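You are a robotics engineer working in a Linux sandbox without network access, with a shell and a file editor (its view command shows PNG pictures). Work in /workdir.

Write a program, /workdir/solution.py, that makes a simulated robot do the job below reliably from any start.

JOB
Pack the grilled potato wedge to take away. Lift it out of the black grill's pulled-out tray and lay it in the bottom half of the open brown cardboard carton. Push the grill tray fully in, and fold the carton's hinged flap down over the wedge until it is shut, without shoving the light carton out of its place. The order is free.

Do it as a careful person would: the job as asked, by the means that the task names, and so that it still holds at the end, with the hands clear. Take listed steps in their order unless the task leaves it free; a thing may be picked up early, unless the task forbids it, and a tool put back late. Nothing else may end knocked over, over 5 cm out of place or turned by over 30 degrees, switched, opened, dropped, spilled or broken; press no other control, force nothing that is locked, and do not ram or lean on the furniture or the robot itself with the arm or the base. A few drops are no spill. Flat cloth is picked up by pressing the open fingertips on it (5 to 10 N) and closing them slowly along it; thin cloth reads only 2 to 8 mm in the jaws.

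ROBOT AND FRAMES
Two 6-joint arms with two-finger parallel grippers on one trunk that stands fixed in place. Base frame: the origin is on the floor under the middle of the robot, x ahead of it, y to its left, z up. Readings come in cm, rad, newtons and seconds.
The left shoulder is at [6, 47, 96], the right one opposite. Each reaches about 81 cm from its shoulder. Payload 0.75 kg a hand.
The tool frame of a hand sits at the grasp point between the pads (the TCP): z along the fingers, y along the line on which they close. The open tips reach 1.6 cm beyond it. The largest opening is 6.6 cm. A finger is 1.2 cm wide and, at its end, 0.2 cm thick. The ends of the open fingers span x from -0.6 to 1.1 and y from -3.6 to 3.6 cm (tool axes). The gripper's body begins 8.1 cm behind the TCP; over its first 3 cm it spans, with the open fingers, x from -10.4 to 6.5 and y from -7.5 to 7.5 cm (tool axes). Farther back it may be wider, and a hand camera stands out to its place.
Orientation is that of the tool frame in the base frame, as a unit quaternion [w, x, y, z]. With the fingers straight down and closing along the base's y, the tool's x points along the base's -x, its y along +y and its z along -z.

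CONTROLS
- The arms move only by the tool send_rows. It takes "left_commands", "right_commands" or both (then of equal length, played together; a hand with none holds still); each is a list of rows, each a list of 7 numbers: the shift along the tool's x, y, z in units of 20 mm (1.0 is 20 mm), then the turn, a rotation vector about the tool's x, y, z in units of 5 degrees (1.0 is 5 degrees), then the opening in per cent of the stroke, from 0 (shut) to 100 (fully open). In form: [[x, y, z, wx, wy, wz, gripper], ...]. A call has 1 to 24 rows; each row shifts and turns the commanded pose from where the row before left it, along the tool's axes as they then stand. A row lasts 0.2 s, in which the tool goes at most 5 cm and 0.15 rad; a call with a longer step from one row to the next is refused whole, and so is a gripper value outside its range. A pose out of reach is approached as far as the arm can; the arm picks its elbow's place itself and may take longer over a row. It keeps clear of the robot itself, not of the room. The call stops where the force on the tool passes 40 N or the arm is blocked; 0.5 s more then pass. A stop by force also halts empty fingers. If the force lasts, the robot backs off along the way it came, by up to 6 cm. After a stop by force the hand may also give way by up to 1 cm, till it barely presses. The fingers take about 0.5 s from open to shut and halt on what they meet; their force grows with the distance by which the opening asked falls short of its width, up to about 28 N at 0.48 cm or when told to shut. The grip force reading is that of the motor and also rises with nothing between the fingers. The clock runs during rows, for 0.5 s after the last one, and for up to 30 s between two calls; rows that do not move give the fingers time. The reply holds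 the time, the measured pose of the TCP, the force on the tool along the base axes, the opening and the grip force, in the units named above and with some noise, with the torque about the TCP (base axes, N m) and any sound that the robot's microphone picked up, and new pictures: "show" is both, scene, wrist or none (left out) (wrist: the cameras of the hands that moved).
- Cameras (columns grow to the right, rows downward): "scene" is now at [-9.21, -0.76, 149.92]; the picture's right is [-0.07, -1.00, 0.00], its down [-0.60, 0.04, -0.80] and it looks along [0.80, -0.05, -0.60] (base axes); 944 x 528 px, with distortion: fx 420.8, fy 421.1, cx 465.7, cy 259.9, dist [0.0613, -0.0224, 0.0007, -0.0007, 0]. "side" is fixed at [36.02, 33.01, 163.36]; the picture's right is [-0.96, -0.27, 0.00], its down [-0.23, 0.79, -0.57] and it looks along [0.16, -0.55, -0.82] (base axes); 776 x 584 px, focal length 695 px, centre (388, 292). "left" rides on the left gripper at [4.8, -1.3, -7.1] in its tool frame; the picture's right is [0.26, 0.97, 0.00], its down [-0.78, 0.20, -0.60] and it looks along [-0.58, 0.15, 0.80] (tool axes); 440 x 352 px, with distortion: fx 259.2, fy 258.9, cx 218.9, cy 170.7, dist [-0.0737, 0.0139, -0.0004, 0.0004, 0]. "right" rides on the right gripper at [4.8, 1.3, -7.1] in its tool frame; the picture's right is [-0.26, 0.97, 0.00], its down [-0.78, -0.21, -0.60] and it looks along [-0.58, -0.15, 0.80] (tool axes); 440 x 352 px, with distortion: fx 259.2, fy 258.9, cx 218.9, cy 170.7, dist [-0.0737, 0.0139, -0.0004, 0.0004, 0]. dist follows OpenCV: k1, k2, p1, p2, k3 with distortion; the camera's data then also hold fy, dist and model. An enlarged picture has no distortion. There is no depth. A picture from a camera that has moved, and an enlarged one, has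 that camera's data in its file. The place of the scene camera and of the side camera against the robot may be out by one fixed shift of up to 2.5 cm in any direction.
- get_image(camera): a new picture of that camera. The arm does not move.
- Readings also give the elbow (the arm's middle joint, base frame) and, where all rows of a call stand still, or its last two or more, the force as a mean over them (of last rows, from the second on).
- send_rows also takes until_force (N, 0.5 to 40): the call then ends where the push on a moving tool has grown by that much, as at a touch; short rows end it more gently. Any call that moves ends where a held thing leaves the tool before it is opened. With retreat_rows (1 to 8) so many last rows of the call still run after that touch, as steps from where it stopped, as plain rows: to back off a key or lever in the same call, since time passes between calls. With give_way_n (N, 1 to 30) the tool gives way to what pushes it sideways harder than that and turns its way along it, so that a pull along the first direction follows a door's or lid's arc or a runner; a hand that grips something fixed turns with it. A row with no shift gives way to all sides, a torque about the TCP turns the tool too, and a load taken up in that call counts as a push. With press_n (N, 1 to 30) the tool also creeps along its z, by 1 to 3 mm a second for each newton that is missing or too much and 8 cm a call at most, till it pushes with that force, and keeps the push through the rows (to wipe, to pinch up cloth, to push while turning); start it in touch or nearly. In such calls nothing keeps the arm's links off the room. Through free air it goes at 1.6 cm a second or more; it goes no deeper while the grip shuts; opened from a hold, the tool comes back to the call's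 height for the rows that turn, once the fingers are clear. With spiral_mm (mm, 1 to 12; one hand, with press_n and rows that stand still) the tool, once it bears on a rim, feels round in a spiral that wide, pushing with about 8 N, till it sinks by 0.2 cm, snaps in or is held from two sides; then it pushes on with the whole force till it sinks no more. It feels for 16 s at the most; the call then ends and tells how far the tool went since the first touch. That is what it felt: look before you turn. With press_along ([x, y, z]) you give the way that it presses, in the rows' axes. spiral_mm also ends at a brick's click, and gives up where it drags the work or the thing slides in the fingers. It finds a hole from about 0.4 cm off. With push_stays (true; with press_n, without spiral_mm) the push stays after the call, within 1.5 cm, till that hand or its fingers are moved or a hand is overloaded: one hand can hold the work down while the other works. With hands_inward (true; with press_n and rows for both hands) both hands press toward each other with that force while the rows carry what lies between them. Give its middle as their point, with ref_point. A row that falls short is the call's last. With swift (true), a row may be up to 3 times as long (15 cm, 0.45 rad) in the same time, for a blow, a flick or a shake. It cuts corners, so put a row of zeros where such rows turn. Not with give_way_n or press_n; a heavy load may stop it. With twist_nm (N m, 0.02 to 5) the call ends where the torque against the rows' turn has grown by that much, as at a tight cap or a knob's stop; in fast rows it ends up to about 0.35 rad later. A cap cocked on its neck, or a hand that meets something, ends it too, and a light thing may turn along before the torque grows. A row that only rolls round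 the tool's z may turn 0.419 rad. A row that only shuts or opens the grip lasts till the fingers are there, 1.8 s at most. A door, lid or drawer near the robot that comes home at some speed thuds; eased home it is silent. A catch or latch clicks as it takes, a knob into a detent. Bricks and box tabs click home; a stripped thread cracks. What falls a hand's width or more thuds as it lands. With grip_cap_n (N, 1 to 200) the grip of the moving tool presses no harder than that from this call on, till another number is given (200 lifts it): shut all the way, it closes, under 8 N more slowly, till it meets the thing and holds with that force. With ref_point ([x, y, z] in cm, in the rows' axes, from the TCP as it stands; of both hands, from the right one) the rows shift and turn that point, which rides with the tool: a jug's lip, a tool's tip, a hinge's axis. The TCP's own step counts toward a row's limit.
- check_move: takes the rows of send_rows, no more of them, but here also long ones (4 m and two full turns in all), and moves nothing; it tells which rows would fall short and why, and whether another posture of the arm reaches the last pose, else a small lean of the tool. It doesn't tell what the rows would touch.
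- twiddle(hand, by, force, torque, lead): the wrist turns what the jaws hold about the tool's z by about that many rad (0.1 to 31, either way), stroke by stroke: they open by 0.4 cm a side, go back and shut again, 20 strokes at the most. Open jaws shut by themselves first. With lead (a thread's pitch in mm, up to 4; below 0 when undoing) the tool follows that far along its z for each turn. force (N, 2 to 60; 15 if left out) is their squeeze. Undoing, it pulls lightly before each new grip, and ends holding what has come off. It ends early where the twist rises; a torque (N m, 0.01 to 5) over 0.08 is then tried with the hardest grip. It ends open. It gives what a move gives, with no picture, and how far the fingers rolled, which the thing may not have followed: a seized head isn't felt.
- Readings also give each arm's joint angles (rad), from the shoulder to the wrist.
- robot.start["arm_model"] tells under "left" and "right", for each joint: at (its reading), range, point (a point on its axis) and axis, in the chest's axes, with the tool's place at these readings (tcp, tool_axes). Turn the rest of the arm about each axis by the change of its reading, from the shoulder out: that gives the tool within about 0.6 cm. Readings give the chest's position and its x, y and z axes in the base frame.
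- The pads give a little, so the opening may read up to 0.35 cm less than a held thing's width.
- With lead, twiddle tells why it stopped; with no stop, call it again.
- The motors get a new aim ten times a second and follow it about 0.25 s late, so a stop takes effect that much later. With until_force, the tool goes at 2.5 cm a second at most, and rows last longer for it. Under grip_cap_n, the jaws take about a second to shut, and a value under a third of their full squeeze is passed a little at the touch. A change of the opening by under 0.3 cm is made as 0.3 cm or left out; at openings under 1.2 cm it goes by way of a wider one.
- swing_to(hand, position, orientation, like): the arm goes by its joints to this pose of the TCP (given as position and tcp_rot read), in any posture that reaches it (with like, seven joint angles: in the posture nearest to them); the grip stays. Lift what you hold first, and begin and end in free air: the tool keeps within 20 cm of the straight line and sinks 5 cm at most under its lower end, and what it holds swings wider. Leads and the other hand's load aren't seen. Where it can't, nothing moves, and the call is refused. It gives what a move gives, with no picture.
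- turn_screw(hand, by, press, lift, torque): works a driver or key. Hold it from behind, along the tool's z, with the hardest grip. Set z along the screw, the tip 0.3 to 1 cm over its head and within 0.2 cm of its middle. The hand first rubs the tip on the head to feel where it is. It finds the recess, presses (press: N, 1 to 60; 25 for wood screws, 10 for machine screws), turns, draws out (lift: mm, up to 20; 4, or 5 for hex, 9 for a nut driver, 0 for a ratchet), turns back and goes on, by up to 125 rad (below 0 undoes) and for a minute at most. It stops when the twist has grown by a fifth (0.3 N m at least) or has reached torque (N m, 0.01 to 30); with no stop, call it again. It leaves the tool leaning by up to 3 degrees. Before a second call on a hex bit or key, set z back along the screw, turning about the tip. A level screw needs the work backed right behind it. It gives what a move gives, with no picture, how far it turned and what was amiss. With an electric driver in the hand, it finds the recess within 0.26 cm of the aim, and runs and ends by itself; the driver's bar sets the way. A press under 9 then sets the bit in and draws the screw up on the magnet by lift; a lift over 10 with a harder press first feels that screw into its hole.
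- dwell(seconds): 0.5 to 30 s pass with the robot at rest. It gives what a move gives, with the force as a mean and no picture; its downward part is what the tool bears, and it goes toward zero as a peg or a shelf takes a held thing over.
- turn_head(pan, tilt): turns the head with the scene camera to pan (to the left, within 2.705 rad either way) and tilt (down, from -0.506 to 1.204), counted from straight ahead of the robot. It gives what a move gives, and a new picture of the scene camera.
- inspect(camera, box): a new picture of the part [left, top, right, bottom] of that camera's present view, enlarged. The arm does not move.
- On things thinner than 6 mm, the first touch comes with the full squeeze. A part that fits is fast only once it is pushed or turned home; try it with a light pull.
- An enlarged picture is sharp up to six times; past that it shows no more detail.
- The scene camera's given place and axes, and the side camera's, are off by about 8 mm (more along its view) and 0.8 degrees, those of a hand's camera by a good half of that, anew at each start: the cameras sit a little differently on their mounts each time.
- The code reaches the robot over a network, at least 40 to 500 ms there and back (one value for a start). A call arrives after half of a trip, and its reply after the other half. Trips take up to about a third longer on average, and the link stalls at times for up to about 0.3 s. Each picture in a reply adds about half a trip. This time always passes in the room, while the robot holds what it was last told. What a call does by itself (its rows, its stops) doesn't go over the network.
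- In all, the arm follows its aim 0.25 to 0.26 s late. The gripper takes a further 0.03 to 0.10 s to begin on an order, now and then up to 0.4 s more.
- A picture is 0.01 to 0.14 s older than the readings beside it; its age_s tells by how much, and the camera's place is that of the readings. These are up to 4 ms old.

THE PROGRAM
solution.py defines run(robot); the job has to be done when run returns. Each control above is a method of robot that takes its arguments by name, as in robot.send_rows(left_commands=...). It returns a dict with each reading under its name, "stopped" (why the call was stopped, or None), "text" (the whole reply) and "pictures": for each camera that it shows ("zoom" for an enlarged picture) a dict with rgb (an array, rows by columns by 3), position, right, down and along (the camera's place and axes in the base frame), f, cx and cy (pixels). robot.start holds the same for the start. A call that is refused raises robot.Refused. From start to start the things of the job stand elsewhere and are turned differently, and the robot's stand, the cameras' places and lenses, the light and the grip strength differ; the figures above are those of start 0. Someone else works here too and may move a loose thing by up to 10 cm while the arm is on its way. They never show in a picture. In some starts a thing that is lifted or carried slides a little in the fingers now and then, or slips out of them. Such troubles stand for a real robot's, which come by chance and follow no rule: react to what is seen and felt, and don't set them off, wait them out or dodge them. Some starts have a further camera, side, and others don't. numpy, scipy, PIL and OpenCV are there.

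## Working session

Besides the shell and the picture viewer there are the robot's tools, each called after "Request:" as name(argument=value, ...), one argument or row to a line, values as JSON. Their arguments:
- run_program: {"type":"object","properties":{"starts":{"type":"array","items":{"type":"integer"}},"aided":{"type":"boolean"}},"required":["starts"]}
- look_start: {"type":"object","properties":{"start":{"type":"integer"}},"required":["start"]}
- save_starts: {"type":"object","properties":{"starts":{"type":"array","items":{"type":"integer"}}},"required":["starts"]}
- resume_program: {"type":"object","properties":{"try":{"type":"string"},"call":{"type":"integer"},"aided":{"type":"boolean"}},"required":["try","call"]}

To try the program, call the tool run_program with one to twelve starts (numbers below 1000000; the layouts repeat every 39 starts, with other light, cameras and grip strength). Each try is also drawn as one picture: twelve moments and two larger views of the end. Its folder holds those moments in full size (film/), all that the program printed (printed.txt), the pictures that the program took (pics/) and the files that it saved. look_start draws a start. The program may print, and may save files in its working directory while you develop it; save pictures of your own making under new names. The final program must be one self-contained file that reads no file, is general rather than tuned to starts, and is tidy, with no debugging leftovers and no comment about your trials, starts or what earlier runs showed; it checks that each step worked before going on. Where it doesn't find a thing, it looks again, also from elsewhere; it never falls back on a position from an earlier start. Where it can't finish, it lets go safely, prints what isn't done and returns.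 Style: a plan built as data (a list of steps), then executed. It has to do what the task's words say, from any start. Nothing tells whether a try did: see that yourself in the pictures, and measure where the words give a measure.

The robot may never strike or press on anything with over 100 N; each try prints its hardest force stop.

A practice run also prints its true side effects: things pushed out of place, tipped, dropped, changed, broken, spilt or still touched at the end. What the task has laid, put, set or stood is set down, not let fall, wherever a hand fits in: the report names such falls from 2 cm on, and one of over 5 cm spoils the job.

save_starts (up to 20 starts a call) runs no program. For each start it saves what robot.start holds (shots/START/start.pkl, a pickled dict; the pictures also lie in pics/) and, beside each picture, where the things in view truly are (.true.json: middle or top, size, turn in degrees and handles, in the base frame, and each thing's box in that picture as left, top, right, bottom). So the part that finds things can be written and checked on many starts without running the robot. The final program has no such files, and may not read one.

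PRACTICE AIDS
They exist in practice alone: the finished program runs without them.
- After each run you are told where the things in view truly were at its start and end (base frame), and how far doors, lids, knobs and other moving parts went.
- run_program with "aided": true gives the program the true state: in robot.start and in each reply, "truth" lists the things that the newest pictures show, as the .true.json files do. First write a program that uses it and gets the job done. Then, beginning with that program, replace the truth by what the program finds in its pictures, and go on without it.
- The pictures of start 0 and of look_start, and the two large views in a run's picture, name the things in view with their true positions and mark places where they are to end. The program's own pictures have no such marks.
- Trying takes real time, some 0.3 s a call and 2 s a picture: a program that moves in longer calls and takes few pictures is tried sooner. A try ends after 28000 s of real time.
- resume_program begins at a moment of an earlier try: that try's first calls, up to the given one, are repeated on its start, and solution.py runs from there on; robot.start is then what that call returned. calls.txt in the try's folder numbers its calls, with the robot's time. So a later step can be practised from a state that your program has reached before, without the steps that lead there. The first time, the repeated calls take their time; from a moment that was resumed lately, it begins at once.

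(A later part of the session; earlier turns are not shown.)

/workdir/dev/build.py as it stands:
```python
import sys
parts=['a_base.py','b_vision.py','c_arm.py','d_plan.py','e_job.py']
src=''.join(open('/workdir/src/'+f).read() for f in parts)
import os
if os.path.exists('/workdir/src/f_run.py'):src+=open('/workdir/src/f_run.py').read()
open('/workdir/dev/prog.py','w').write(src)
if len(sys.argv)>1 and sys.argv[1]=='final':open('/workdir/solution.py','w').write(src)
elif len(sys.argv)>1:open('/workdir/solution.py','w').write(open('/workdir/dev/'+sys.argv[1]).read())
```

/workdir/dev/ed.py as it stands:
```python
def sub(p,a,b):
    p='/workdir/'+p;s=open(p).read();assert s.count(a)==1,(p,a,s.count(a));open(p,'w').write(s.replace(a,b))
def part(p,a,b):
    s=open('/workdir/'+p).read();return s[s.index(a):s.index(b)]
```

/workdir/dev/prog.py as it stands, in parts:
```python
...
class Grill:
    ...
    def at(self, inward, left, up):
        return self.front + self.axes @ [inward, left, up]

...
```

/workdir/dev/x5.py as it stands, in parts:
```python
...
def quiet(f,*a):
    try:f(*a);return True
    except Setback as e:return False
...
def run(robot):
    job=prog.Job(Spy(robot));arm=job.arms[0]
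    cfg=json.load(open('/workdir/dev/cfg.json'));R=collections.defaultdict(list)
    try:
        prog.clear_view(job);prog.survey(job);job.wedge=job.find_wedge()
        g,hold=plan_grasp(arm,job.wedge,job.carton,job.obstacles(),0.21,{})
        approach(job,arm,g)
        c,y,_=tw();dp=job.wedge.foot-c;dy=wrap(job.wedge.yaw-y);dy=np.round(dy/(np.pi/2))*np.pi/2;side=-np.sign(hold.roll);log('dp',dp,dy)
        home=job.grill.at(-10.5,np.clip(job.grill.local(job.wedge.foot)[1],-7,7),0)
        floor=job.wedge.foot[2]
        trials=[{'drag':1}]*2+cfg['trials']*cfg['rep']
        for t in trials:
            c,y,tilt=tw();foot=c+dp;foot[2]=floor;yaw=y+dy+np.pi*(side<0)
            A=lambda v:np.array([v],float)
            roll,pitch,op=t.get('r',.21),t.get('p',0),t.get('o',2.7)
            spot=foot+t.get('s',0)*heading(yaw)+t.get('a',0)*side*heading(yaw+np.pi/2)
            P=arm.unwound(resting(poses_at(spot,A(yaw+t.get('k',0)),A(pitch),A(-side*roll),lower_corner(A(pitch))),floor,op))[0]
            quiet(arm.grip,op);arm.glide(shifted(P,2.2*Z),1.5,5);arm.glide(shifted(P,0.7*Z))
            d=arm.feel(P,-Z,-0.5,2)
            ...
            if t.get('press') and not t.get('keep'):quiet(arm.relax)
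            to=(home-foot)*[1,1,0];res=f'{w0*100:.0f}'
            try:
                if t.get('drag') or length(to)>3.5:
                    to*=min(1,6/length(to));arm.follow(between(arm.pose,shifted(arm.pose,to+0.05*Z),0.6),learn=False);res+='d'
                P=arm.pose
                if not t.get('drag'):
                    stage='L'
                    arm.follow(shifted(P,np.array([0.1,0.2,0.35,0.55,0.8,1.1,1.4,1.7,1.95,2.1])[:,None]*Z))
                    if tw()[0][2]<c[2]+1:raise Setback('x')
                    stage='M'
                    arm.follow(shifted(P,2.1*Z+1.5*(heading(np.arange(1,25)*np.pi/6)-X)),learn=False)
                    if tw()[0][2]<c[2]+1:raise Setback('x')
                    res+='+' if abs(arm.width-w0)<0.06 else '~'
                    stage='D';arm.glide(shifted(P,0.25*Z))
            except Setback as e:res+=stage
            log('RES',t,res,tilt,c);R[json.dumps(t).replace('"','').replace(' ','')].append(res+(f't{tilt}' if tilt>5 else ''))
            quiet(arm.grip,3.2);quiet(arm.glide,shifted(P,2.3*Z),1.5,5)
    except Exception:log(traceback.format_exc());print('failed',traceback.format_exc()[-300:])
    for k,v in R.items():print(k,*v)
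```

Request:
run_program(
  starts=[23,25],
  aided=true,
)

```text
start 23: the program ran to its end; ended at 963 s after 729 calls; force stops 0; side effects: none; picture: runs/033_start23/film.png
truly, at the start (base frame, cm): potato wedge middle [44.0, -34.3, 82.7], turned 154.0 degrees; burger box top [40.3, 1.8, 80.2], turned 125.0 degrees; grill tray middle [40.2, -35.2, 82.2], slid to 17.0 (shut 0.0, open 19.0); burger box lid middle [31.1, -4.7, 89.0], turned to 110.2 degrees (shut 0.0, open 165.0); burger box middle [40.3, 1.8, 81.8], turned 125.0 degrees; white cheese piece middle [38.0, 20.0, 81.5], turned -90.0 degrees; pail lid middle [65.8, 13.4, 95.9], turned -90.0 degrees; waffle iron lid middle [63.2, -3.5, 86.5], turned to -0.0 degrees (shut 0.0, open 84.0); olive tongs arm middle [64.7, 18.5, 88.8], turned to -0.0 degrees (shut 0.0, open 7.0); waffle iron middle [62.8, -3.5, 83.0], turned -90.0 degrees
truly, at the end (base frame, cm): potato wedge middle [38.5, -35.7, 82.6], turned 177.0 degrees; burger box top [40.3, 1.8, 80.2], turned 125.0 degrees; grill tray middle [43.2, -35.0, 82.2], slid to 13.99 (shut 0.0, open 19.0); burger box lid middle [31.1, -4.7, 89.0], turned to 110.2 degrees (shut 0.0, open 165.0); party grill middle [61.5, -34.0, 84.6], turned -86.0 degrees; grill cord middle [55.2, -38.6, 58.5]; grill plug middle [31.6, -15.5, 59.3], turned -159.0 degrees; burger box middle [40.3, 1.8, 81.8], turned 125.0 degrees; waffle iron lid middle [63.2, -3.5, 86.5], turned to -0.0 degrees (shut 0.0, open 84.0); waffle iron middle [62.8, -3.5, 83.0], turned -90.0 degrees; white cheese piece middle [38.0, 20.0, 81.5], turned -90.0 degrees; baking tray middle [53.5, 77.5, 96.2], turned 0.0 degrees; roast peppers jar middle [62.2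, 74.0, 136.6], turned -20.0 degrees
truly, parts that move: grill tray slides from 0 (shut) to 190 (open) mm: 170 at the start, 137.3 to 170.6 on the way, 139.9 at the end; burger box lid turns from 0 (shut) to 165 (open) degrees: 110.2 at the start, 110.2 to 110.2 on the way, 110.2 at the end; waffle iron lid turns from 0 (shut) to 84 (open) degrees: -0 at the start, -0 to -0 on the way, -0 at the end; olive tongs arm turns from 0 (shut) to 7 (open) degrees: -0 at the start, -0 to -0 on the way, -0 at the end; grill switch turns from -26 (shut) to 26 (open) degrees: -26 at the start, -26 to -26 on the way, -26 at the end
{drag:1} 137d 133d
{r:0.21} 133+ 152+t120 152+t120 152+t120
{r:0.21,press:0.4} 144+D 152+t120 152+t120 155Lt120
{r:0.27,press:0.4} 141L 148Lt120 152+t120 148+t120
{r:0.15,press:0.4} 148M 155~t120 159~t120 159~t120
{r:0.21,c:2.5} 141+ 152+t120 148+t120 152+t120
{r:0.21,c:7} 137M 148Lt120 148Lt120 148+t120
{r:0.27} 133dL 144+t120 144+t120 137Lt120
{r:0.21,p:0.5} 133M 148+t120 152+t120 152+t120
{r:0.33,press:0.4} 141L 148+t120 144+t120 148+t120
{r:0.21,p:0.2} 133M 152+t120 152+t120 152+t120

start 25: the program ran to its end; ended at 51 s after 40 calls; force stops 1, the hardest at 40 N; side effects: grill is still touched; picture: runs/033_start25/film.png
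truly, at the start (base frame, cm): potato wedge middle [44.3, -22.8, 82.7], turned -146.0 degrees; burger box top [37.6, 8.3, 80.2], turned 7.0 degrees; grill tray middle [40.2, -35.2, 82.2], slid to 17.0 (shut 0.0, open 19.0); burger box lid middle [36.3, 19.5, 89.0], turned to 110.2 degrees (shut 0.0, open 165.0); burger box middle [37.6, 8.3, 81.8], turned 7.0 degrees; party grill middle [61.5, -34.0, 84.6], turned -86.0 degrees; pail lid middle [65.8, 13.4, 95.9], turned -90.0 degrees; waffle iron lid middle [63.2, -3.5, 86.5], turned to -0.0 degrees (shut 0.0, open 84.0); waffle iron middle [62.8, -3.5, 83.0], turned -90.0 degrees; olive tongs arm middle [64.7, 18.5, 88.8], turned to -0.0 degrees (shut 0.0, open 7.0); olive tongs middle [66.6, 20.4, 90.7], turned -85.0 degrees; olives pail middle [66.0, 16.8, 87.5], turned -28.0 degrees
truly, at the end (base frame, cm): potato wedge middle [44.8, -22.5, 82.7], turned -147.0 degrees; burger box top [37.6, 8.3, 80.2], turned 7.0 degrees; grill tray middle [40.6, -34.8, 82.2], slid to 16.95 (shut 0.0, open 19.0); burger box lid middle [36.3, 19.5, 89.0], turned to 110.2 degrees (shut 0.0, open 165.0); party grill middle [61.8, -33.9, 84.6], turned -87.0 degrees; waffle iron lid middle [63.2, -3.5, 86.5], turned to -0.0 degrees (shut 0.0, open 84.0); waffle iron middle [62.8, -3.5, 83.0], turned -90.0 degrees; grill plug middle [31.6, -15.5, 59.3], turned -137.0 degrees; burger box middle [37.6, 8.3, 81.8], turned 7.0 degrees; grill cord middle [55.3, -38.7, 58.5]; mince toast middle [43.0, 77.0, 97.8], turned -20.0 degrees; waffle iron cord middle [61.3, -5.5, 56.5]; glass plate middle [43.0, 77.0, 96.7], turned -90.0 degrees; waffle iron plug middle [33.8, -1.5, 55.1], turned 115.0 degrees; baking tray middle [53.5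, 77.5, 96.2], turned 0.0 degrees; pail lid middle [65.8, 13.4, 95.9], turned -90.0 degrees
truly, parts that move: grill tray slides from 0 (shut) to 190 (open) mm: 170 at the start, 169.5 to 170 on the way, 169.5 at the end; burger box lid turns from 0 (shut) to 165 (open) degrees: 110.2 at the start, 110.2 to 110.2 on the way, 110.2 at the end; waffle iron lid turns from 0 (shut) to 84 (open) degrees: -0 at the start, -0 to -0 on the way, -0 at the end; olive tongs arm turns from 0 (shut) to 7 (open) degrees: -0 at the start, -0 to -0 on the way, -0 at the end; grill switch turns from -26 (shut) to 26 (open) degrees: -26 at the start, -26 to -26 on the way, -26 at the end
failed  send
    raise Setback(f"the {self.side} arm was stopped: {reply['stopped'] or 'out of reach'}")
prog.Setback: the right arm was stopped: stopped in row 1 (right hand): the force on the tool passed its limit at 40 N (the readings are from after the stop); the commanded pose is now the measured one
```

```bash
cd /workdir && python3 - <<'E'
import sys;sys.path.insert(0,'dev')
from ed import *
p='dev/x5.py'
sub(p,"[{'drag':1}]*2","[{'drag':1,'p':hold.pitch,'s':hold.shift}]*2")
sub(p,"np.array([0.1,0.2,0.35,0.55,0.8,1.1,1.4,1.7,1.95,2.1])","np.array([0.1,0.2,0.35,0.55,0.7,0.8,0.8,0.8])")
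s=open(p).read().replace("c[2]+1:","c[2]+0.25:").replace("2.1*Z+1.5*","0.8*Z+1.5*")
s=s.replace("quiet(arm.grip,3.2);","quiet(arm.grip,3.2);quiet(arm.grip,3.2);")
s=s.replace("home=job.grill.at(-10.5,","home=job.grill.at(-12,")
open(p,'w').write(s)
E
cat > dev/cfg.json <<'E'
{"rep":5,"trials":[{"r":0.21},{"r":0.21,"press":0.4},{"r":0.16},{"r":0.21,"c":2.5},{"r":0.26,"c":2.5},{"r":0.26},{"r":0.21,"p":0.3},{"r":0.21,"o":2.2},{"r":0.21,"s":1.0},{"r":0.21,"c":1.5}]}
E
python3 dev/build.py x5.py
```

```text
(no output)
```

Request:
run_program(
  starts=[23,25],
  aided=true,
)

```text
start 23: the program ran to its end; ended at 1087 s after 879 calls; force stops 1, the hardest at 40 N; side effects: none; picture: runs/034_start23/film.png
truly, at the start (base frame, cm): potato wedge middle [44.0, -34.3, 82.7], turned 154.0 degrees; burger box top [40.3, 1.8, 80.2], turned 125.0 degrees; grill tray middle [40.2, -35.2, 82.2], slid to 17.0 (shut 0.0, open 19.0); burger box lid middle [31.1, -4.7, 89.0], turned to 110.2 degrees (shut 0.0, open 165.0); burger box middle [40.3, 1.8, 81.8], turned 125.0 degrees; white cheese piece middle [38.0, 20.0, 81.5], turned -90.0 degrees; pail lid middle [65.8, 13.4, 95.9], turned -90.0 degrees; waffle iron lid middle [63.2, -3.5, 86.5], turned to -0.0 degrees (shut 0.0, open 84.0); olive tongs arm middle [64.7, 18.5, 88.8], turned to -0.0 degrees (shut 0.0, open 7.0); waffle iron middle [62.8, -3.5, 83.0], turned -90.0 degrees
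truly, at the end (base frame, cm): potato wedge middle [34.8, -34.5, 82.7], turned -82.0 degrees; burger box top [40.3, 1.8, 80.2], turned 125.0 degrees; grill tray middle [41.9, -35.1, 82.2], slid to 15.34 (shut 0.0, open 19.0); burger box lid middle [31.1, -4.7, 89.0], turned to 110.2 degrees (shut 0.0, open 165.0); party grill middle [61.5, -34.0, 84.6], turned -86.0 degrees; grill plug middle [31.6, -15.5, 59.3], turned -160.0 degrees; grill cord middle [55.4, -38.6, 58.5]; burger box middle [40.3, 1.8, 81.8], turned 125.0 degrees; waffle iron lid middle [63.2, -3.5, 86.5], turned to -0.0 degrees (shut 0.0, open 84.0); waffle iron middle [62.8, -3.5, 83.0], turned -90.0 degrees; white cheese piece middle [38.0, 20.0, 81.5], turned -90.0 degrees; baking tray middle [53.5, 77.5, 96.2], turned 0.0 degrees; waffle iron plug middle [33.8, -1.5, 55.1], turned 115.0 degrees; roast peppers jar middle [62.2, 74.0, 136.6], turned -20.0 degrees
truly, parts that move: grill tray slides from 0 (shut) to 190 (open) mm: 170 at the start, 142.8 to 181.6 on the way, 153.4 at the end; burger box lid turns from 0 (shut) to 165 (open) degrees: 110.2 at the start, 110.2 to 110.2 on the way, 110.2 at the end; waffle iron lid turns from 0 (shut) to 84 (open) degrees: -0 at the start, -0 to -0 on the way, -0 at the end; olive tongs arm turns from 0 (shut) to 7 (open) degrees: -0 at the start, -0 to -0 on the way, -0 at the end; grill switch turns from -26 (shut) to 26 (open) degrees: -26 at the start, -26 to -26 on the way, -26 at the end
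{drag:1,p:0.15,s:0.0} 133d 133d
{r:0.21} 133M 141+ 137M 141dM 137+
{r:0.21,press:0.4} 148M 144M 144dM 144M 144+
{r:0.16} 144M 141M 148L 144dM 141M
{r:0.21,c:2.5} 137M 137M 137M 137M 252dL
{r:0.26,c:2.5} 129d+ 133dL 133M 104M 133+
{r:0.26} 133+ 133L 133dM 133dM 133M
{r:0.21,p:0.3} 137M 137M 137M 133+ 141M
{r:0.21,o:2.2} 141M 141M 141M 141M 155d~
{r:0.21,s:1.0} 137M 133L 133dM 137dL 141L
{r:0.21,c:1.5} 137d+ 137M 141M 137+ 141M

start 25: the program ran to its end; ended at 1192 s after 990 calls; force stops 1, the hardest at 40 N; side effects: none; picture: runs/034_start25/film.png
truly, at the start (base frame, cm): potato wedge middle [44.3, -22.8, 82.7], turned -146.0 degrees; burger box top [37.6, 8.3, 80.2], turned 7.0 degrees; grill tray middle [40.2, -35.2, 82.2], slid to 17.0 (shut 0.0, open 19.0); burger box lid middle [36.3, 19.5, 89.0], turned to 110.2 degrees (shut 0.0, open 165.0); burger box middle [37.6, 8.3, 81.8], turned 7.0 degrees; party grill middle [61.5, -34.0, 84.6], turned -86.0 degrees; pail lid middle [65.8, 13.4, 95.9], turned -90.0 degrees; waffle iron lid middle [63.2, -3.5, 86.5], turned to -0.0 degrees (shut 0.0, open 84.0); waffle iron middle [62.8, -3.5, 83.0], turned -90.0 degrees; olive tongs arm middle [64.7, 18.5, 88.8], turned to -0.0 degrees (shut 0.0, open 7.0); olive tongs middle [66.6, 20.4, 90.7], turned -85.0 degrees; olives pail middle [66.0, 16.8, 87.5], turned -28.0 degrees
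truly, at the end (base frame, cm): potato wedge middle [38.1, -26.1, 82.7], turned -79.0 degrees; burger box top [37.6, 8.3, 80.2], turned 7.0 degrees; grill tray middle [42.9, -35.0, 82.2], slid to 14.34 (shut 0.0, open 19.0); burger box lid middle [36.3, 19.5, 89.0], turned to 110.2 degrees (shut 0.0, open 165.0); party grill middle [61.5, -34.0, 84.6], turned -86.0 degrees; grill plug middle [31.6, -15.5, 59.3], turned -163.0 degrees; waffle iron lid middle [63.2, -3.5, 86.5], turned to -0.0 degrees (shut 0.0, open 84.0); waffle iron middle [62.8, -3.5, 83.0], turned -90.0 degrees; burger box middle [37.6, 8.3, 81.8], turned 7.0 degrees; grill cord middle [55.5, -38.5, 58.4]; mince toast middle [43.0, 77.0, 97.8], turned -20.0 degrees; glass plate middle [43.0, 77.0, 96.7], turned -90.0 degrees; waffle iron plug middle [33.8, -1.5, 55.1], turned 115.0 degrees; waffle iron cord middle [61.3, -5.5, 56.5]; baking tray middle [53.5, 77.5, 96.2], turned 0.0 degrees
truly, parts that move: grill tray slides from 0 (shut) to 190 (open) mm: 170 at the start, 132.5 to 187.1 on the way, 143.4 at the end; burger box lid turns from 0 (shut) to 165 (open) degrees: 110.2 at the start, 110.2 to 110.2 on the way, 110.2 at the end; waffle iron lid turns from 0 (shut) to 84 (open) degrees: -0 at the start, -0 to -0 on the way, -0 at the end; olive tongs arm turns from 0 (shut) to 7 (open) degrees: -0 at the start, -0 to -0 on the way, -0 at the end; grill switch turns from -26 (shut) to 26 (open) degrees: -26 at the start, -26 to -26 on the way, -26 at the end
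{drag:1,p:0.44999999999999996,s:-0.7} 127d 125d
{r:0.21} 136M 136+ 205L 139M 278dL
{r:0.21,press:0.4} 146L 146L 143M 279L 134M
{r:0.16} 146L 148+ 148L 151L 151L
{r:0.21,c:2.5} 144M 140+ 142dL 279L 144M
{r:0.26,c:2.5} 150dL 133L 144L 279L 142M
{r:0.26} 133L 133L 143+ 278L 244dL
{r:0.21,p:0.3} 135L 134M 148L 143M 143L
{r:0.21,o:2.2} 135M 146dM 146+ 162dM 142M
{r:0.21,s:1.0} 136d+ 166L 138L 229dM 146L
{r:0.21,c:1.5} 136L 143dM 133L 276dM 146L
```

```bash
cd /workdir && ls && wc -l src/*.py && cat src/a_base.py
```

```text
dev
pics
runs
shots
solution.py
src
src_v20
src_v24
src_v28
start0
  245 src/a_base.py
  376 src/b_vision.py
  295 src/c_arm.py
  231 src/d_plan.py
  211 src/e_job.py
  304 src/f_run.py
 1662 total
"""Pack a potato wedge: lay it in the carton, push the grill tray in, fold the flap shut.

Lengths are in cm and angles in rad. The world is the base frame as the scene camera sees it; each
arm learns how its own readings differ from that. A hand pose is six numbers: the place of the TCP,
the yaw of the tool's -x, and the lean of the fingers (a horizontal vector as long as the angle).
"""
import itertools
from dataclasses import dataclass, replace
from typing import Callable

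import cv2
import numpy as np
from scipy.ndimage import map_coordinates
from scipy.optimize import least_squares
from scipy.spatial.transform import Rotation

X, Y, Z = np.eye(3)
FINGERS_DOWN = np.diag([-1.0, 1.0, -1.0])


class Setback(Exception):
    """A step did not go as planned; the message says what was seen or felt."""


# ---------------------------------------------------------------------------------------- geometry

def turn(vector):
    """Rotation matrices from rotation vectors."""
    vector = np.asarray(vector, float)
    return Rotation.from_rotvec(vector.reshape(-1, 3)).as_matrix().reshape(vector.shape + (3,))


def about(axis, angle):
    return turn(np.asarray(angle, float)[..., None] * axis)


def wrap(angle):
    return (angle + np.pi) % (2 * np.pi) - np.pi


def heading(yaw):
    return np.stack([np.cos(yaw), np.sin(yaw), np.zeros_like(yaw)], -1)


def bearing(vector):
    return np.arctan2(vector[..., 1], vector[..., 0])


def length(vector):
    return np.linalg.norm(vector, axis=-1)


def choices(*options):
    """Every combination of the options, as one array for each of them."""
    return np.array(list(itertools.product(*options)), float).T


def frames(poses):
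    """The tool's axes, as columns, for hand poses."""
    lean = np.stack([poses[..., 5], -poses[..., 4], np.zeros_like(poses[..., 4])], -1)
    return turn(lean) @ about(Z, poses[..., 3]) @ FINGERS_DOWN


def pose_of(place, frame):
    fingers = frame[:, 2]
    across = max(length(fingers[:2]), 1e-9)
    lean = fingers[:2] / across * np.arctan2(across, -fingers[2])
    upright = turn([lean[1], -lean[0], 0]).T @ frame
    return np.r_[place, bearing(-upright[:, 0]), lean]


def poses_at(place, yaw, pitch, roll, point):
    """Poses that put a point of the tool at a place; pitch leans along the yaw, roll across it."""
    lean = pitch[:, None] * heading(yaw) + roll[:, None] * heading(yaw + np.pi / 2)
    poses = np.c_[np.broadcast_to(place, lean.shape), yaw, lean[:, :2]]
    poses[:, :3] -= (frames(poses) @ point[..., None])[..., 0]
    return poses


def shifted(poses, by):
    by = np.asarray(by, float)
    return poses + np.concatenate([by, np.zeros_like(by)], -1)


def between(start, end, step, swing=0.1):
    """Poses from just after start up to end, at most step and swing apart."""
    gap = end - start
    count = int(max(length(gap[:3]) / step, length(gap[3:]) / swing)) + 1
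    return start + np.arange(1, count + 1)[:, None] / count * gap


@dataclass(frozen=True)
class Box:
    """Something to keep the hand away from. The fingers may touch it where their radius is under touch."""
    centre: np.ndarray
    axes: np.ndarray
    half: np.ndarray
    margin: float
    touch: float = 0.0

    @classmethod
    def spanning(cls, origin, axes, low, high, margin, touch=0.0):
        low, high = np.array(low, float), np.array(high, float)
        return cls(origin + axes @ (low + high) / 2, axes, np.abs(high - low) / 2, margin, touch)

    def distance(self, points):
        excess = np.abs((points - self.centre) @ self.axes) - self.half
        return length(np.maximum(excess, 0)) + np.minimum(excess.max(-1), 0)


# -------------------------------------------------------------------------------------- the things

@dataclass(frozen=True)
class Carton:
    """A clamshell of two tapered halves. Yaw points from the hinge to the front wall."""
    base: np.ndarray
    yaw: float
    flap: float

    FLOOR, RIM, HEIGHT, CORNER = 5.5, 6.5, 3.6, 0.7
    HINGE, FLAP_MIDDLE, FLAP_TOP, FLAP_DEPTH = 6.62, 6.7, 5.65, 3.45
    TAB_HALF, TAB_START, TAB_END = 1.85, 12.9, 14.4
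    THICKNESS = 0.25

    @property
    def axes(self):
        return about(Z, self.yaw)

    @property
    def hinge(self):
        return self.base + self.axes @ [-self.HINGE, 0, self.HEIGHT]

    @property
    def flap_axes(self):
        """Columns: away from the hinge, along the hinge, out of the flap's top."""
        return self.axes @ about(Y, -self.flap)

    @property
    def middle(self):
        return (self.base + self.hinge + self.flap_axes @ [self.FLAP_MIDDLE, 0, self.FLAP_DEPTH]) / 2

    @classmethod
    def rounded_square(cls, half, height):
        arc = heading(np.linspace(0, np.pi / 2, 4)) * cls.CORNER + [half - cls.CORNER, half - cls.CORNER, height]
        return np.concatenate([arc * [a, b, 1] for a in (1, -1) for b in (1, -1)])

    def hulls(self):
        """Corner points of the bottom half, the flap and its tab."""
        bottom = np.r_[self.rounded_square(self.FLOOR, 0), self.rounded_square(self.RIM, self.HEIGHT)]
        flap = np.r_[self.rounded_square(self.RIM, 0), self.rounded_square(self.FLAP_TOP, self.FLAP_DEPTH)]
        tab = choices((self.TAB_START, self.TAB_END), (-self.TAB_HALF, self.TAB_HALF), (0.1, 0.25)).T
        hinge, flap_axes = self.hinge, self.flap_axes
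        return [self.base + bottom @ self.axes.T,
                hinge + (flap + self.FLAP_MIDDLE * X) @ flap_axes.T,
                hinge + tab @ flap_axes.T]

    @classmethod
    def walls(cls, origin, axes, lower, upper, height, margin):
        slant = np.arctan2(upper - lower, height)
        half = np.array([0.1, max(lower, upper) - 0.3, np.hypot(upper - lower, height) / 2])
        sides = [axes @ about(Z, quarter * np.pi / 2) for quarter in range(4)]
        return [Box(origin + side @ [(lower + upper) / 2, 0, height / 2], side @ about(Y, slant), half, margin)
                for side in sides]

    def bottom_boxes(self, margin=1.8):
        return self.walls(self.base, self.axes, self.FLOOR, self.RIM, self.HEIGHT, margin)

    def flap_boxes(self, margin=2.2):
        """The flap's top, its tab and its four walls."""
        axes, top = self.flap_axes, self.FLAP_TOP
        centre = self.hinge + axes[:, 0] * self.FLAP_MIDDLE
        return [Box.spanning(centre, axes, (-top, -top, self.FLAP_DEPTH - 0.2), (top, top, self.FLAP_DEPTH), margin),
                Box.spanning(self.hinge, axes, (self.TAB_START, -self.TAB_HALF, 0),
                             (self.TAB_END, self.TAB_HALF, 0.3), margin),
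                *self.walls(centre, axes, self.RIM, top, self.FLAP_DEPTH, margin)]

    def boxes(self):
        return self.bottom_boxes() + self.flap_boxes()

    def gap(self, points):
        """How far points on the worktop lie from the carton's foot."""
        return length(np.maximum(np.abs((points - self.base) @ self.axes)[..., :2] - self.FLOOR, 0))

    def adjusted(self, change):
        return Carton(self.base + change[:3], self.yaw + change[3], self.flap + change[4])

    def differs(self, other):
        """How far, roughly, any part lies from the same part of the other."""
        return max(length(a - b).max() for a, b in zip(self.hulls(), other.hulls()))


@dataclass(frozen=True)
class Grill:
    """Front is the foot of the middle of its front face, yaw points inward, out is the tray's travel."""
    front: np.ndarray
    yaw: float
    out: float = 0.0

    HALF_WIDTH, DEPTH, HEIGHT, SLOT, TABLE_EDGE = 19.8, 24.7, 9.2, 6.2, 20.0
    RUNNER = (0.1, 17.55, 5.0)
    TRAY_HALF, TRAY_FLOOR, TRAY_RIM, TRAY_WALL, TRAY_LIP = 18.0, 2.0, 3.4, 1.7, 2.8

    @property
    def axes(self):
        return about(Z, self.yaw)

    def local(self, point):
        return (point - self.front) @ self.axes

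    def at(self, inward, left, up):
        return self.front + self.axes @ [inward, left, up]

    def box(self, low, high, margin, touch=0.0):
        return Box.spanning(self.front, self.axes, low, high, margin, touch)

    def body_boxes(self):
        """The housing round its slot, and the waffle iron and the round pail in a row with it."""
        wide, half = self.HALF_WIDTH, self.TRAY_HALF
        return [self.box((0, -wide, self.SLOT), (self.DEPTH, wide, self.HEIGHT), 1.8),
                self.box((0, half, 0), (self.DEPTH, wide, self.HEIGHT), 1.5),
                self.box((0, -half, 0), (self.DEPTH, -wide, self.HEIGHT), 1.5),
                self.box((1, wide, 0), (self.DEPTH, wide + 21, self.HEIGHT), 1.5),
                *[Box(self.at(20.5, 50.4, 11), about(Z, sixth * np.pi / 3), np.array([9.3, 5.4, 11]), 2.0)
                  for sixth in range(3)]]

    def tray_boxes(self):
        half, wall, rim = self.TRAY_HALF, -self.out - self.TRAY_WALL, self.TRAY_RIM
        return [self.box((wall, -half, 0), (5, half, self.TRAY_FLOOR), 1.5, touch=1.0),
                self.box((wall, half - 0.4, 0), (0, half + 0.2, rim), 0.8),
                self.box((wall, 0.4 - half, 0), (0, -half - 0.2, rim), 0.8),
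                self.box((-self.out - self.TRAY_LIP, -half, 0), (wall + 0.4, half, rim), 0.8)]

    def in_tray(self, point):
        inward, left, _ = self.local(point)
        return -self.out - self.TRAY_WALL < inward < 4 and abs(left) < self.TRAY_HALF


@dataclass(frozen=True)
class Wedge:
    """Foot is the point on its support under its middle; seen is how much of its length showed."""
    foot: np.ndarray
    yaw: float
    seen: float

    LENGTH, HALF_WIDTH, HALF_HEIGHT = 6.8, 0.85, 0.6
```

```bash
cd /workdir && cat src/f_run.py
```

```text
# --------------------------------------------------------------------------------------- the steps

PINCH_ROLLS = (0.21, 0.26, 0.18, 0.23, 0.3, 0.14)


def clear_view(job):
    """Opens and parks both hands, and lets each camera find its place from the fingers."""
    for arm in job.arms:
        arm.grip(STROKE)
        job.park(arm)
        offset, quality = finger_offset(arm.view(), arm.width / 2)
        if quality > 0.5:
            arm.mount = arm.mount + offset


def hands_clear(job):
    return all(arm.parked for arm in job.arms)


def survey(job):
    job.find_carton()
    job.find_grill()
    job.align(job.arms[0])


def surveyed(job):
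    return job.arms[0].aligned


def approach(job, arm, pinch):
    """Comes down over the wedge, looking on the way; returns the pinch as the last look corrects it."""
    for distance in (11, 5.5, 2.8):
        if distance > 10:
            arm.grip(STROKE)
            job.travel(arm, pinch.backed(arm, distance))
        else:
            arm.glide(pinch.backed(arm, distance))
        seen = job.seen_again(arm.look())
        along = heading(seen.yaw)
        slack = max(Wedge.LENGTH - seen.seen - 0.3, 0) / 2
        error = seen.foot - job.wedge.foot
        error -= along * np.clip(error @ along, -slack, slack)
        swing = wrap(seen.yaw - job.wedge.yaw)
        if length(error) > 2 or abs(swing if distance > 10 else wrap(2 * swing) / 2) > 0.3:
            raise Setback("the wedge lies otherwise than it first seemed")
        job.wedge = replace(job.wedge, foot=job.wedge.foot + error)
        pinch = replace(pinch, pose=shifted(pinch.pose, error))
        if arm.opening != PINCH_OPENING:
            arm.grip(PINCH_OPENING)
    return pinch


def take_hold(job, arm, pinch, hold):
    """Stands the fingertips round the wedge, which also tells their true height, and closes them gently."""
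    job.align(arm)
    job.carrier, job.hold = arm, hold
    pose = approach(job, arm, pinch).pose
    arm.glide(shifted(pose, 1.5 * Z))
    depth = arm.feel(pose, -Z, -0.8, 3)
    if depth is None or depth < -0.9 - 0.3 * job.misses:
        job.misses += 1
        raise Setback("the fingertips did not come to rest beside the wedge")
    arm.grip(0, GRIP_FORCE)
    if not arm.holding:
        raise Setback("the fingers closed without the wedge")
    arm.offset = arm.offset + np.clip(depth, -0.8, 0.4) * Z
    job.taken_at = arm.pose


def best_arm(job, plan):
    """The right arm with its plan, unless that is poor and the left arm's is clearly better."""
    right, left = job.arms
    first = plan(right)
    second = plan(left) if first[0].cost > 6 else first
    return (left, *second) if second[0].cost < first[0].cost - 3 else (right, *first)


def slide_wedge(job):
    """Catches the wedge wherever the fingers fit and slides it to where it can be gripped well."""
    job.slides += 1
    arm, catch, hold = best_arm(job, lambda arm: plan_catch(arm, job.wedge, job.carton, job.obstacles()))
    if catch.crowding > (1.3 if job.grill.in_tray(job.wedge.foot) else 0.9):
        raise Setback("there is no room for the fingers round the wedge")
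    take_hold(job, arm, catch, hold)
    end = shifted(arm.pose, plan_slide(arm, job.wedge, hold, job.grill, job.obstacles()) + 0.1 * Z)
    arm.follow(between(arm.pose, end, 0.6), learn=False)
    arm.grip(PINCH_OPENING)
    job.back_off(arm)


def make_room(job):
    """Finds the wedge. If the fingers have no room round it, moves it, or first the tray if it lies beside that."""
    job.update_carton()
    job.wedge = job.find_wedge()
    if not (has_room(job) or job.grill.in_tray(job.wedge.foot) or job.tray_home):
        push_tray(job)
        job.wedge = job.find_wedge()
    if not has_room(job):
        slide_wedge(job)
        job.wedge = job.find_wedge()


def has_room(job):
    """Whether a good pinch is within reach, if one is needed; less will do after a slide than after a miss."""
    if job.packed:
        return True
    grasp = best_arm(job, lambda arm: plan_grasp(arm, job.wedge, job.carton, job.obstacles(), PINCH_ROLLS[0], {}))[1]
    return grasp.crowding < 1 and grasp.cost < max(2.5 + 3 * job.slides - job.misses, 1.5)


def pick_up_wedge(job):
    boxes, roll = job.obstacles(), PINCH_ROLLS[job.pinches % len(PINCH_ROLLS)]

    def plan(arm):
        holds = {(side, pitch): Hold(pitch, -side * roll) for side in (1, -1) for pitch in PITCHES}
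        later = {key: min(plan_laying(arm, job.carton, boxes, hold, (-0.2, 0, 0.2)).cost, 30)
                 for key, hold in holds.items()}
        return plan_grasp(arm, job.wedge, job.carton, boxes, roll, later)

    arm, grasp, hold = best_arm(job, plan)
    if grasp.crowding > 1:
        raise Setback("there is no room for the fingers round the wedge")
    take_hold(job, arm, grasp, hold)
    job.pinches, job.laid = job.pinches + 1, False
    rise = np.array([0.1, 0.2, 0.35, 0.55, 0.8, 1.1, 1.4, 1.7, 1.95, 2.1])[:, None] * grasp.back / grasp.back[2]
    arm.follow(shifted(arm.pose, rise))


def wedge_held(job):
    job.carrier.rest(1)
    return job.carrier.holding


def lay_wedge(job):
    arm = job.carrier
    job.update_carton()
    laying = plan_laying(arm, job.carton, job.obstacles(), job.hold, np.arange(-4, 5) * 0.1, arm.pose[3])
    if laying.crowding > 1:
        raise Setback("there is no room for the hand in the carton")
    job.carry(laying.pose)
    if not job.carton_stays():
        raise Setback("the carton is no longer where it was seen")
    job.set_down(laying.pose)
    job.laid = True
    arm.glide(laying.backed(arm, 9))


def wedge_in_carton(job):
    return job.look_in_carton()


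def push_tray(job):
    arm, grill = job.arms[0], job.grill
    start, end = plan_push(arm, grill, job.fixtures() + job.carton.boxes())
    arm.grip(0, SHUT_FORCE)
    job.travel(arm, shifted(start, 6 * Z))
    arm.glide(start)
    arm.follow(between(start, end, 0.8), learn=False)
    depth = arm.feel(end, grill.axes[:, 0], 1.0, 6)
    job.tray_home = depth is not None and depth > 1
    job.grill = replace(grill, out=0.0)
    arm.glide(shifted(end, 2 * Z))
    job.park(arm)


def tray_in(job):
    job.find_grill()
    return job.tray_home and job.grill.out < 1.5


def fold_stroke(job):
    """Folds the flap till about shut, or part of the way where that is easier; returns the arm and its last pose."""
    job.update_carton()
    boxes = job.fixtures() + job.grill.tray_boxes()
    finals = (0.0, 1.1) if job.carton.flap > 1.4 else (0.0,)
    cost, _, final, arm = min(
        (plan_folding(arm, job.carton, boxes, final)[0] + 2 * final + (not arm.aligned), arm.sign, final, arm)
        for arm in job.arms for final in finals)
    if cost > 25:
        raise Setback("neither hand can get behind the flap")
    job.align(arm)
    _, stroke = plan_folding(arm, job.carton, boxes, final)
    arm.grip(0, SHUT_FORCE)
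    job.travel(arm, stroke[0])
    if not job.carton_stays():
        raise Setback("the carton is no longer where it was seen")
    swing = stroke[1:] if final else stroke[1:-2]
    for part in np.array_split(swing, len(swing) // 12 + 1):
        arm.follow(part)
    job.carton = replace(job.carton, flap=final)
    return arm, stroke[-1]


def fold_flap(job):
    """Folds the flap down and presses it lightly till it lies on the rim."""
    arm, end = fold_stroke(job)
    if job.carton.flap:
        job.back_off(arm, 4)
        arm, end = fold_stroke(job)
    depth = arm.feel(end, -Z, -1.0, 3)
    job.flap_home = depth is not None and depth > -1.0
    arm.glide(shifted(arm.pose, 3 * Z))
    job.park(arm)


def flap_shut(job):
    job.update_carton()
    return job.flap_home and job.carton.flap < 0.12


def free_hands(job):
    """Lifts any empty hand that is still down among the things."""
    for arm in job.arms:
        if job.grill is not None and not arm.holding and arm.tip[2] < job.table + 9:
            job.back_off(arm)


def hands_free(job):
    return job.grill is None or all(arm.holding or arm.tip[2] > job.table + 4 for arm in job.arms)


def let_go(job):
    """Puts a wedge that is still held back where it was taken from, and parks both hands."""
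    if job.carrier.holding:
        job.carry(job.taken_at)
        job.set_down(job.taken_at)
    free_hands(job)
    for arm in job.arms:
        job.park(arm)


# ---------------------------------------------------------------------------------------- the plan

@dataclass(frozen=True)
class Step:
    """Act does the step and check tells whether it worked.

    A step that handles the wedge is left out once that is packed, and starts again with the search if it is lost.
    """
    name: str
    act: Callable
    check: Callable
    tries: int
    handles_wedge: bool = False


SEARCH = Step("find the wedge and make room round it", make_room, has_room, 14, handles_wedge=True)
PLAN = [
    Step("clear the view", clear_view, hands_clear, 3),
    Step("find the carton and the grill", survey, surveyed, 3),
    SEARCH,
    Step("lift the wedge out", pick_up_wedge, wedge_held, 14, handles_wedge=True),
    Step("lay the wedge in the carton", lay_wedge, wedge_in_carton, 8, handles_wedge=True),
    Step("push the tray in", push_tray, tray_in, 3),
    Step("fold the flap shut", fold_flap, flap_shut, 4),
]
RECOVER = Step("free the hands", free_hands, hands_free, 2)
FINISH = Step("let go and take the hands clear", let_go, hands_clear, 3)


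def attempt(job, step):
    """Runs a step and its check once, and returns whether it worked."""
    try:
        step.act(job)
        if not step.check(job):
            raise Setback("its check failed")
    except (Setback, job.robot.Refused, ValueError) as trouble:
        print(f"{step.name}: {trouble}")
        return False
    return True


def insist(job, step):
    return any(attempt(job, step) for _ in range(step.tries))


def execute(job, plan):
    """Works through the plan and returns the steps that are left undone."""
    index, failures = 0, [0] * len(plan)
    while index < len(plan):
        step = plan[index]
        if step.handles_wedge and job.packed or attempt(job, step):
            index += 1
            continue
        failures[index] += 1
        insist(job, RECOVER)
        if failures[index] == step.tries:
            break
        if step.handles_wedge and not job.carrier.holding:
            index = plan.index(SEARCH)
    return plan[index:]


def run(robot):
    job = Job(robot)
    undone = execute(job, PLAN)
    if not insist(job, FINISH):
        undone.append(FINISH)
    if undone:
        print("Not done: " + "; ".join(step.name for step in undone))
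    else:
        print("Done: the wedge is in the carton, the tray is in and the flap is shut.")
```

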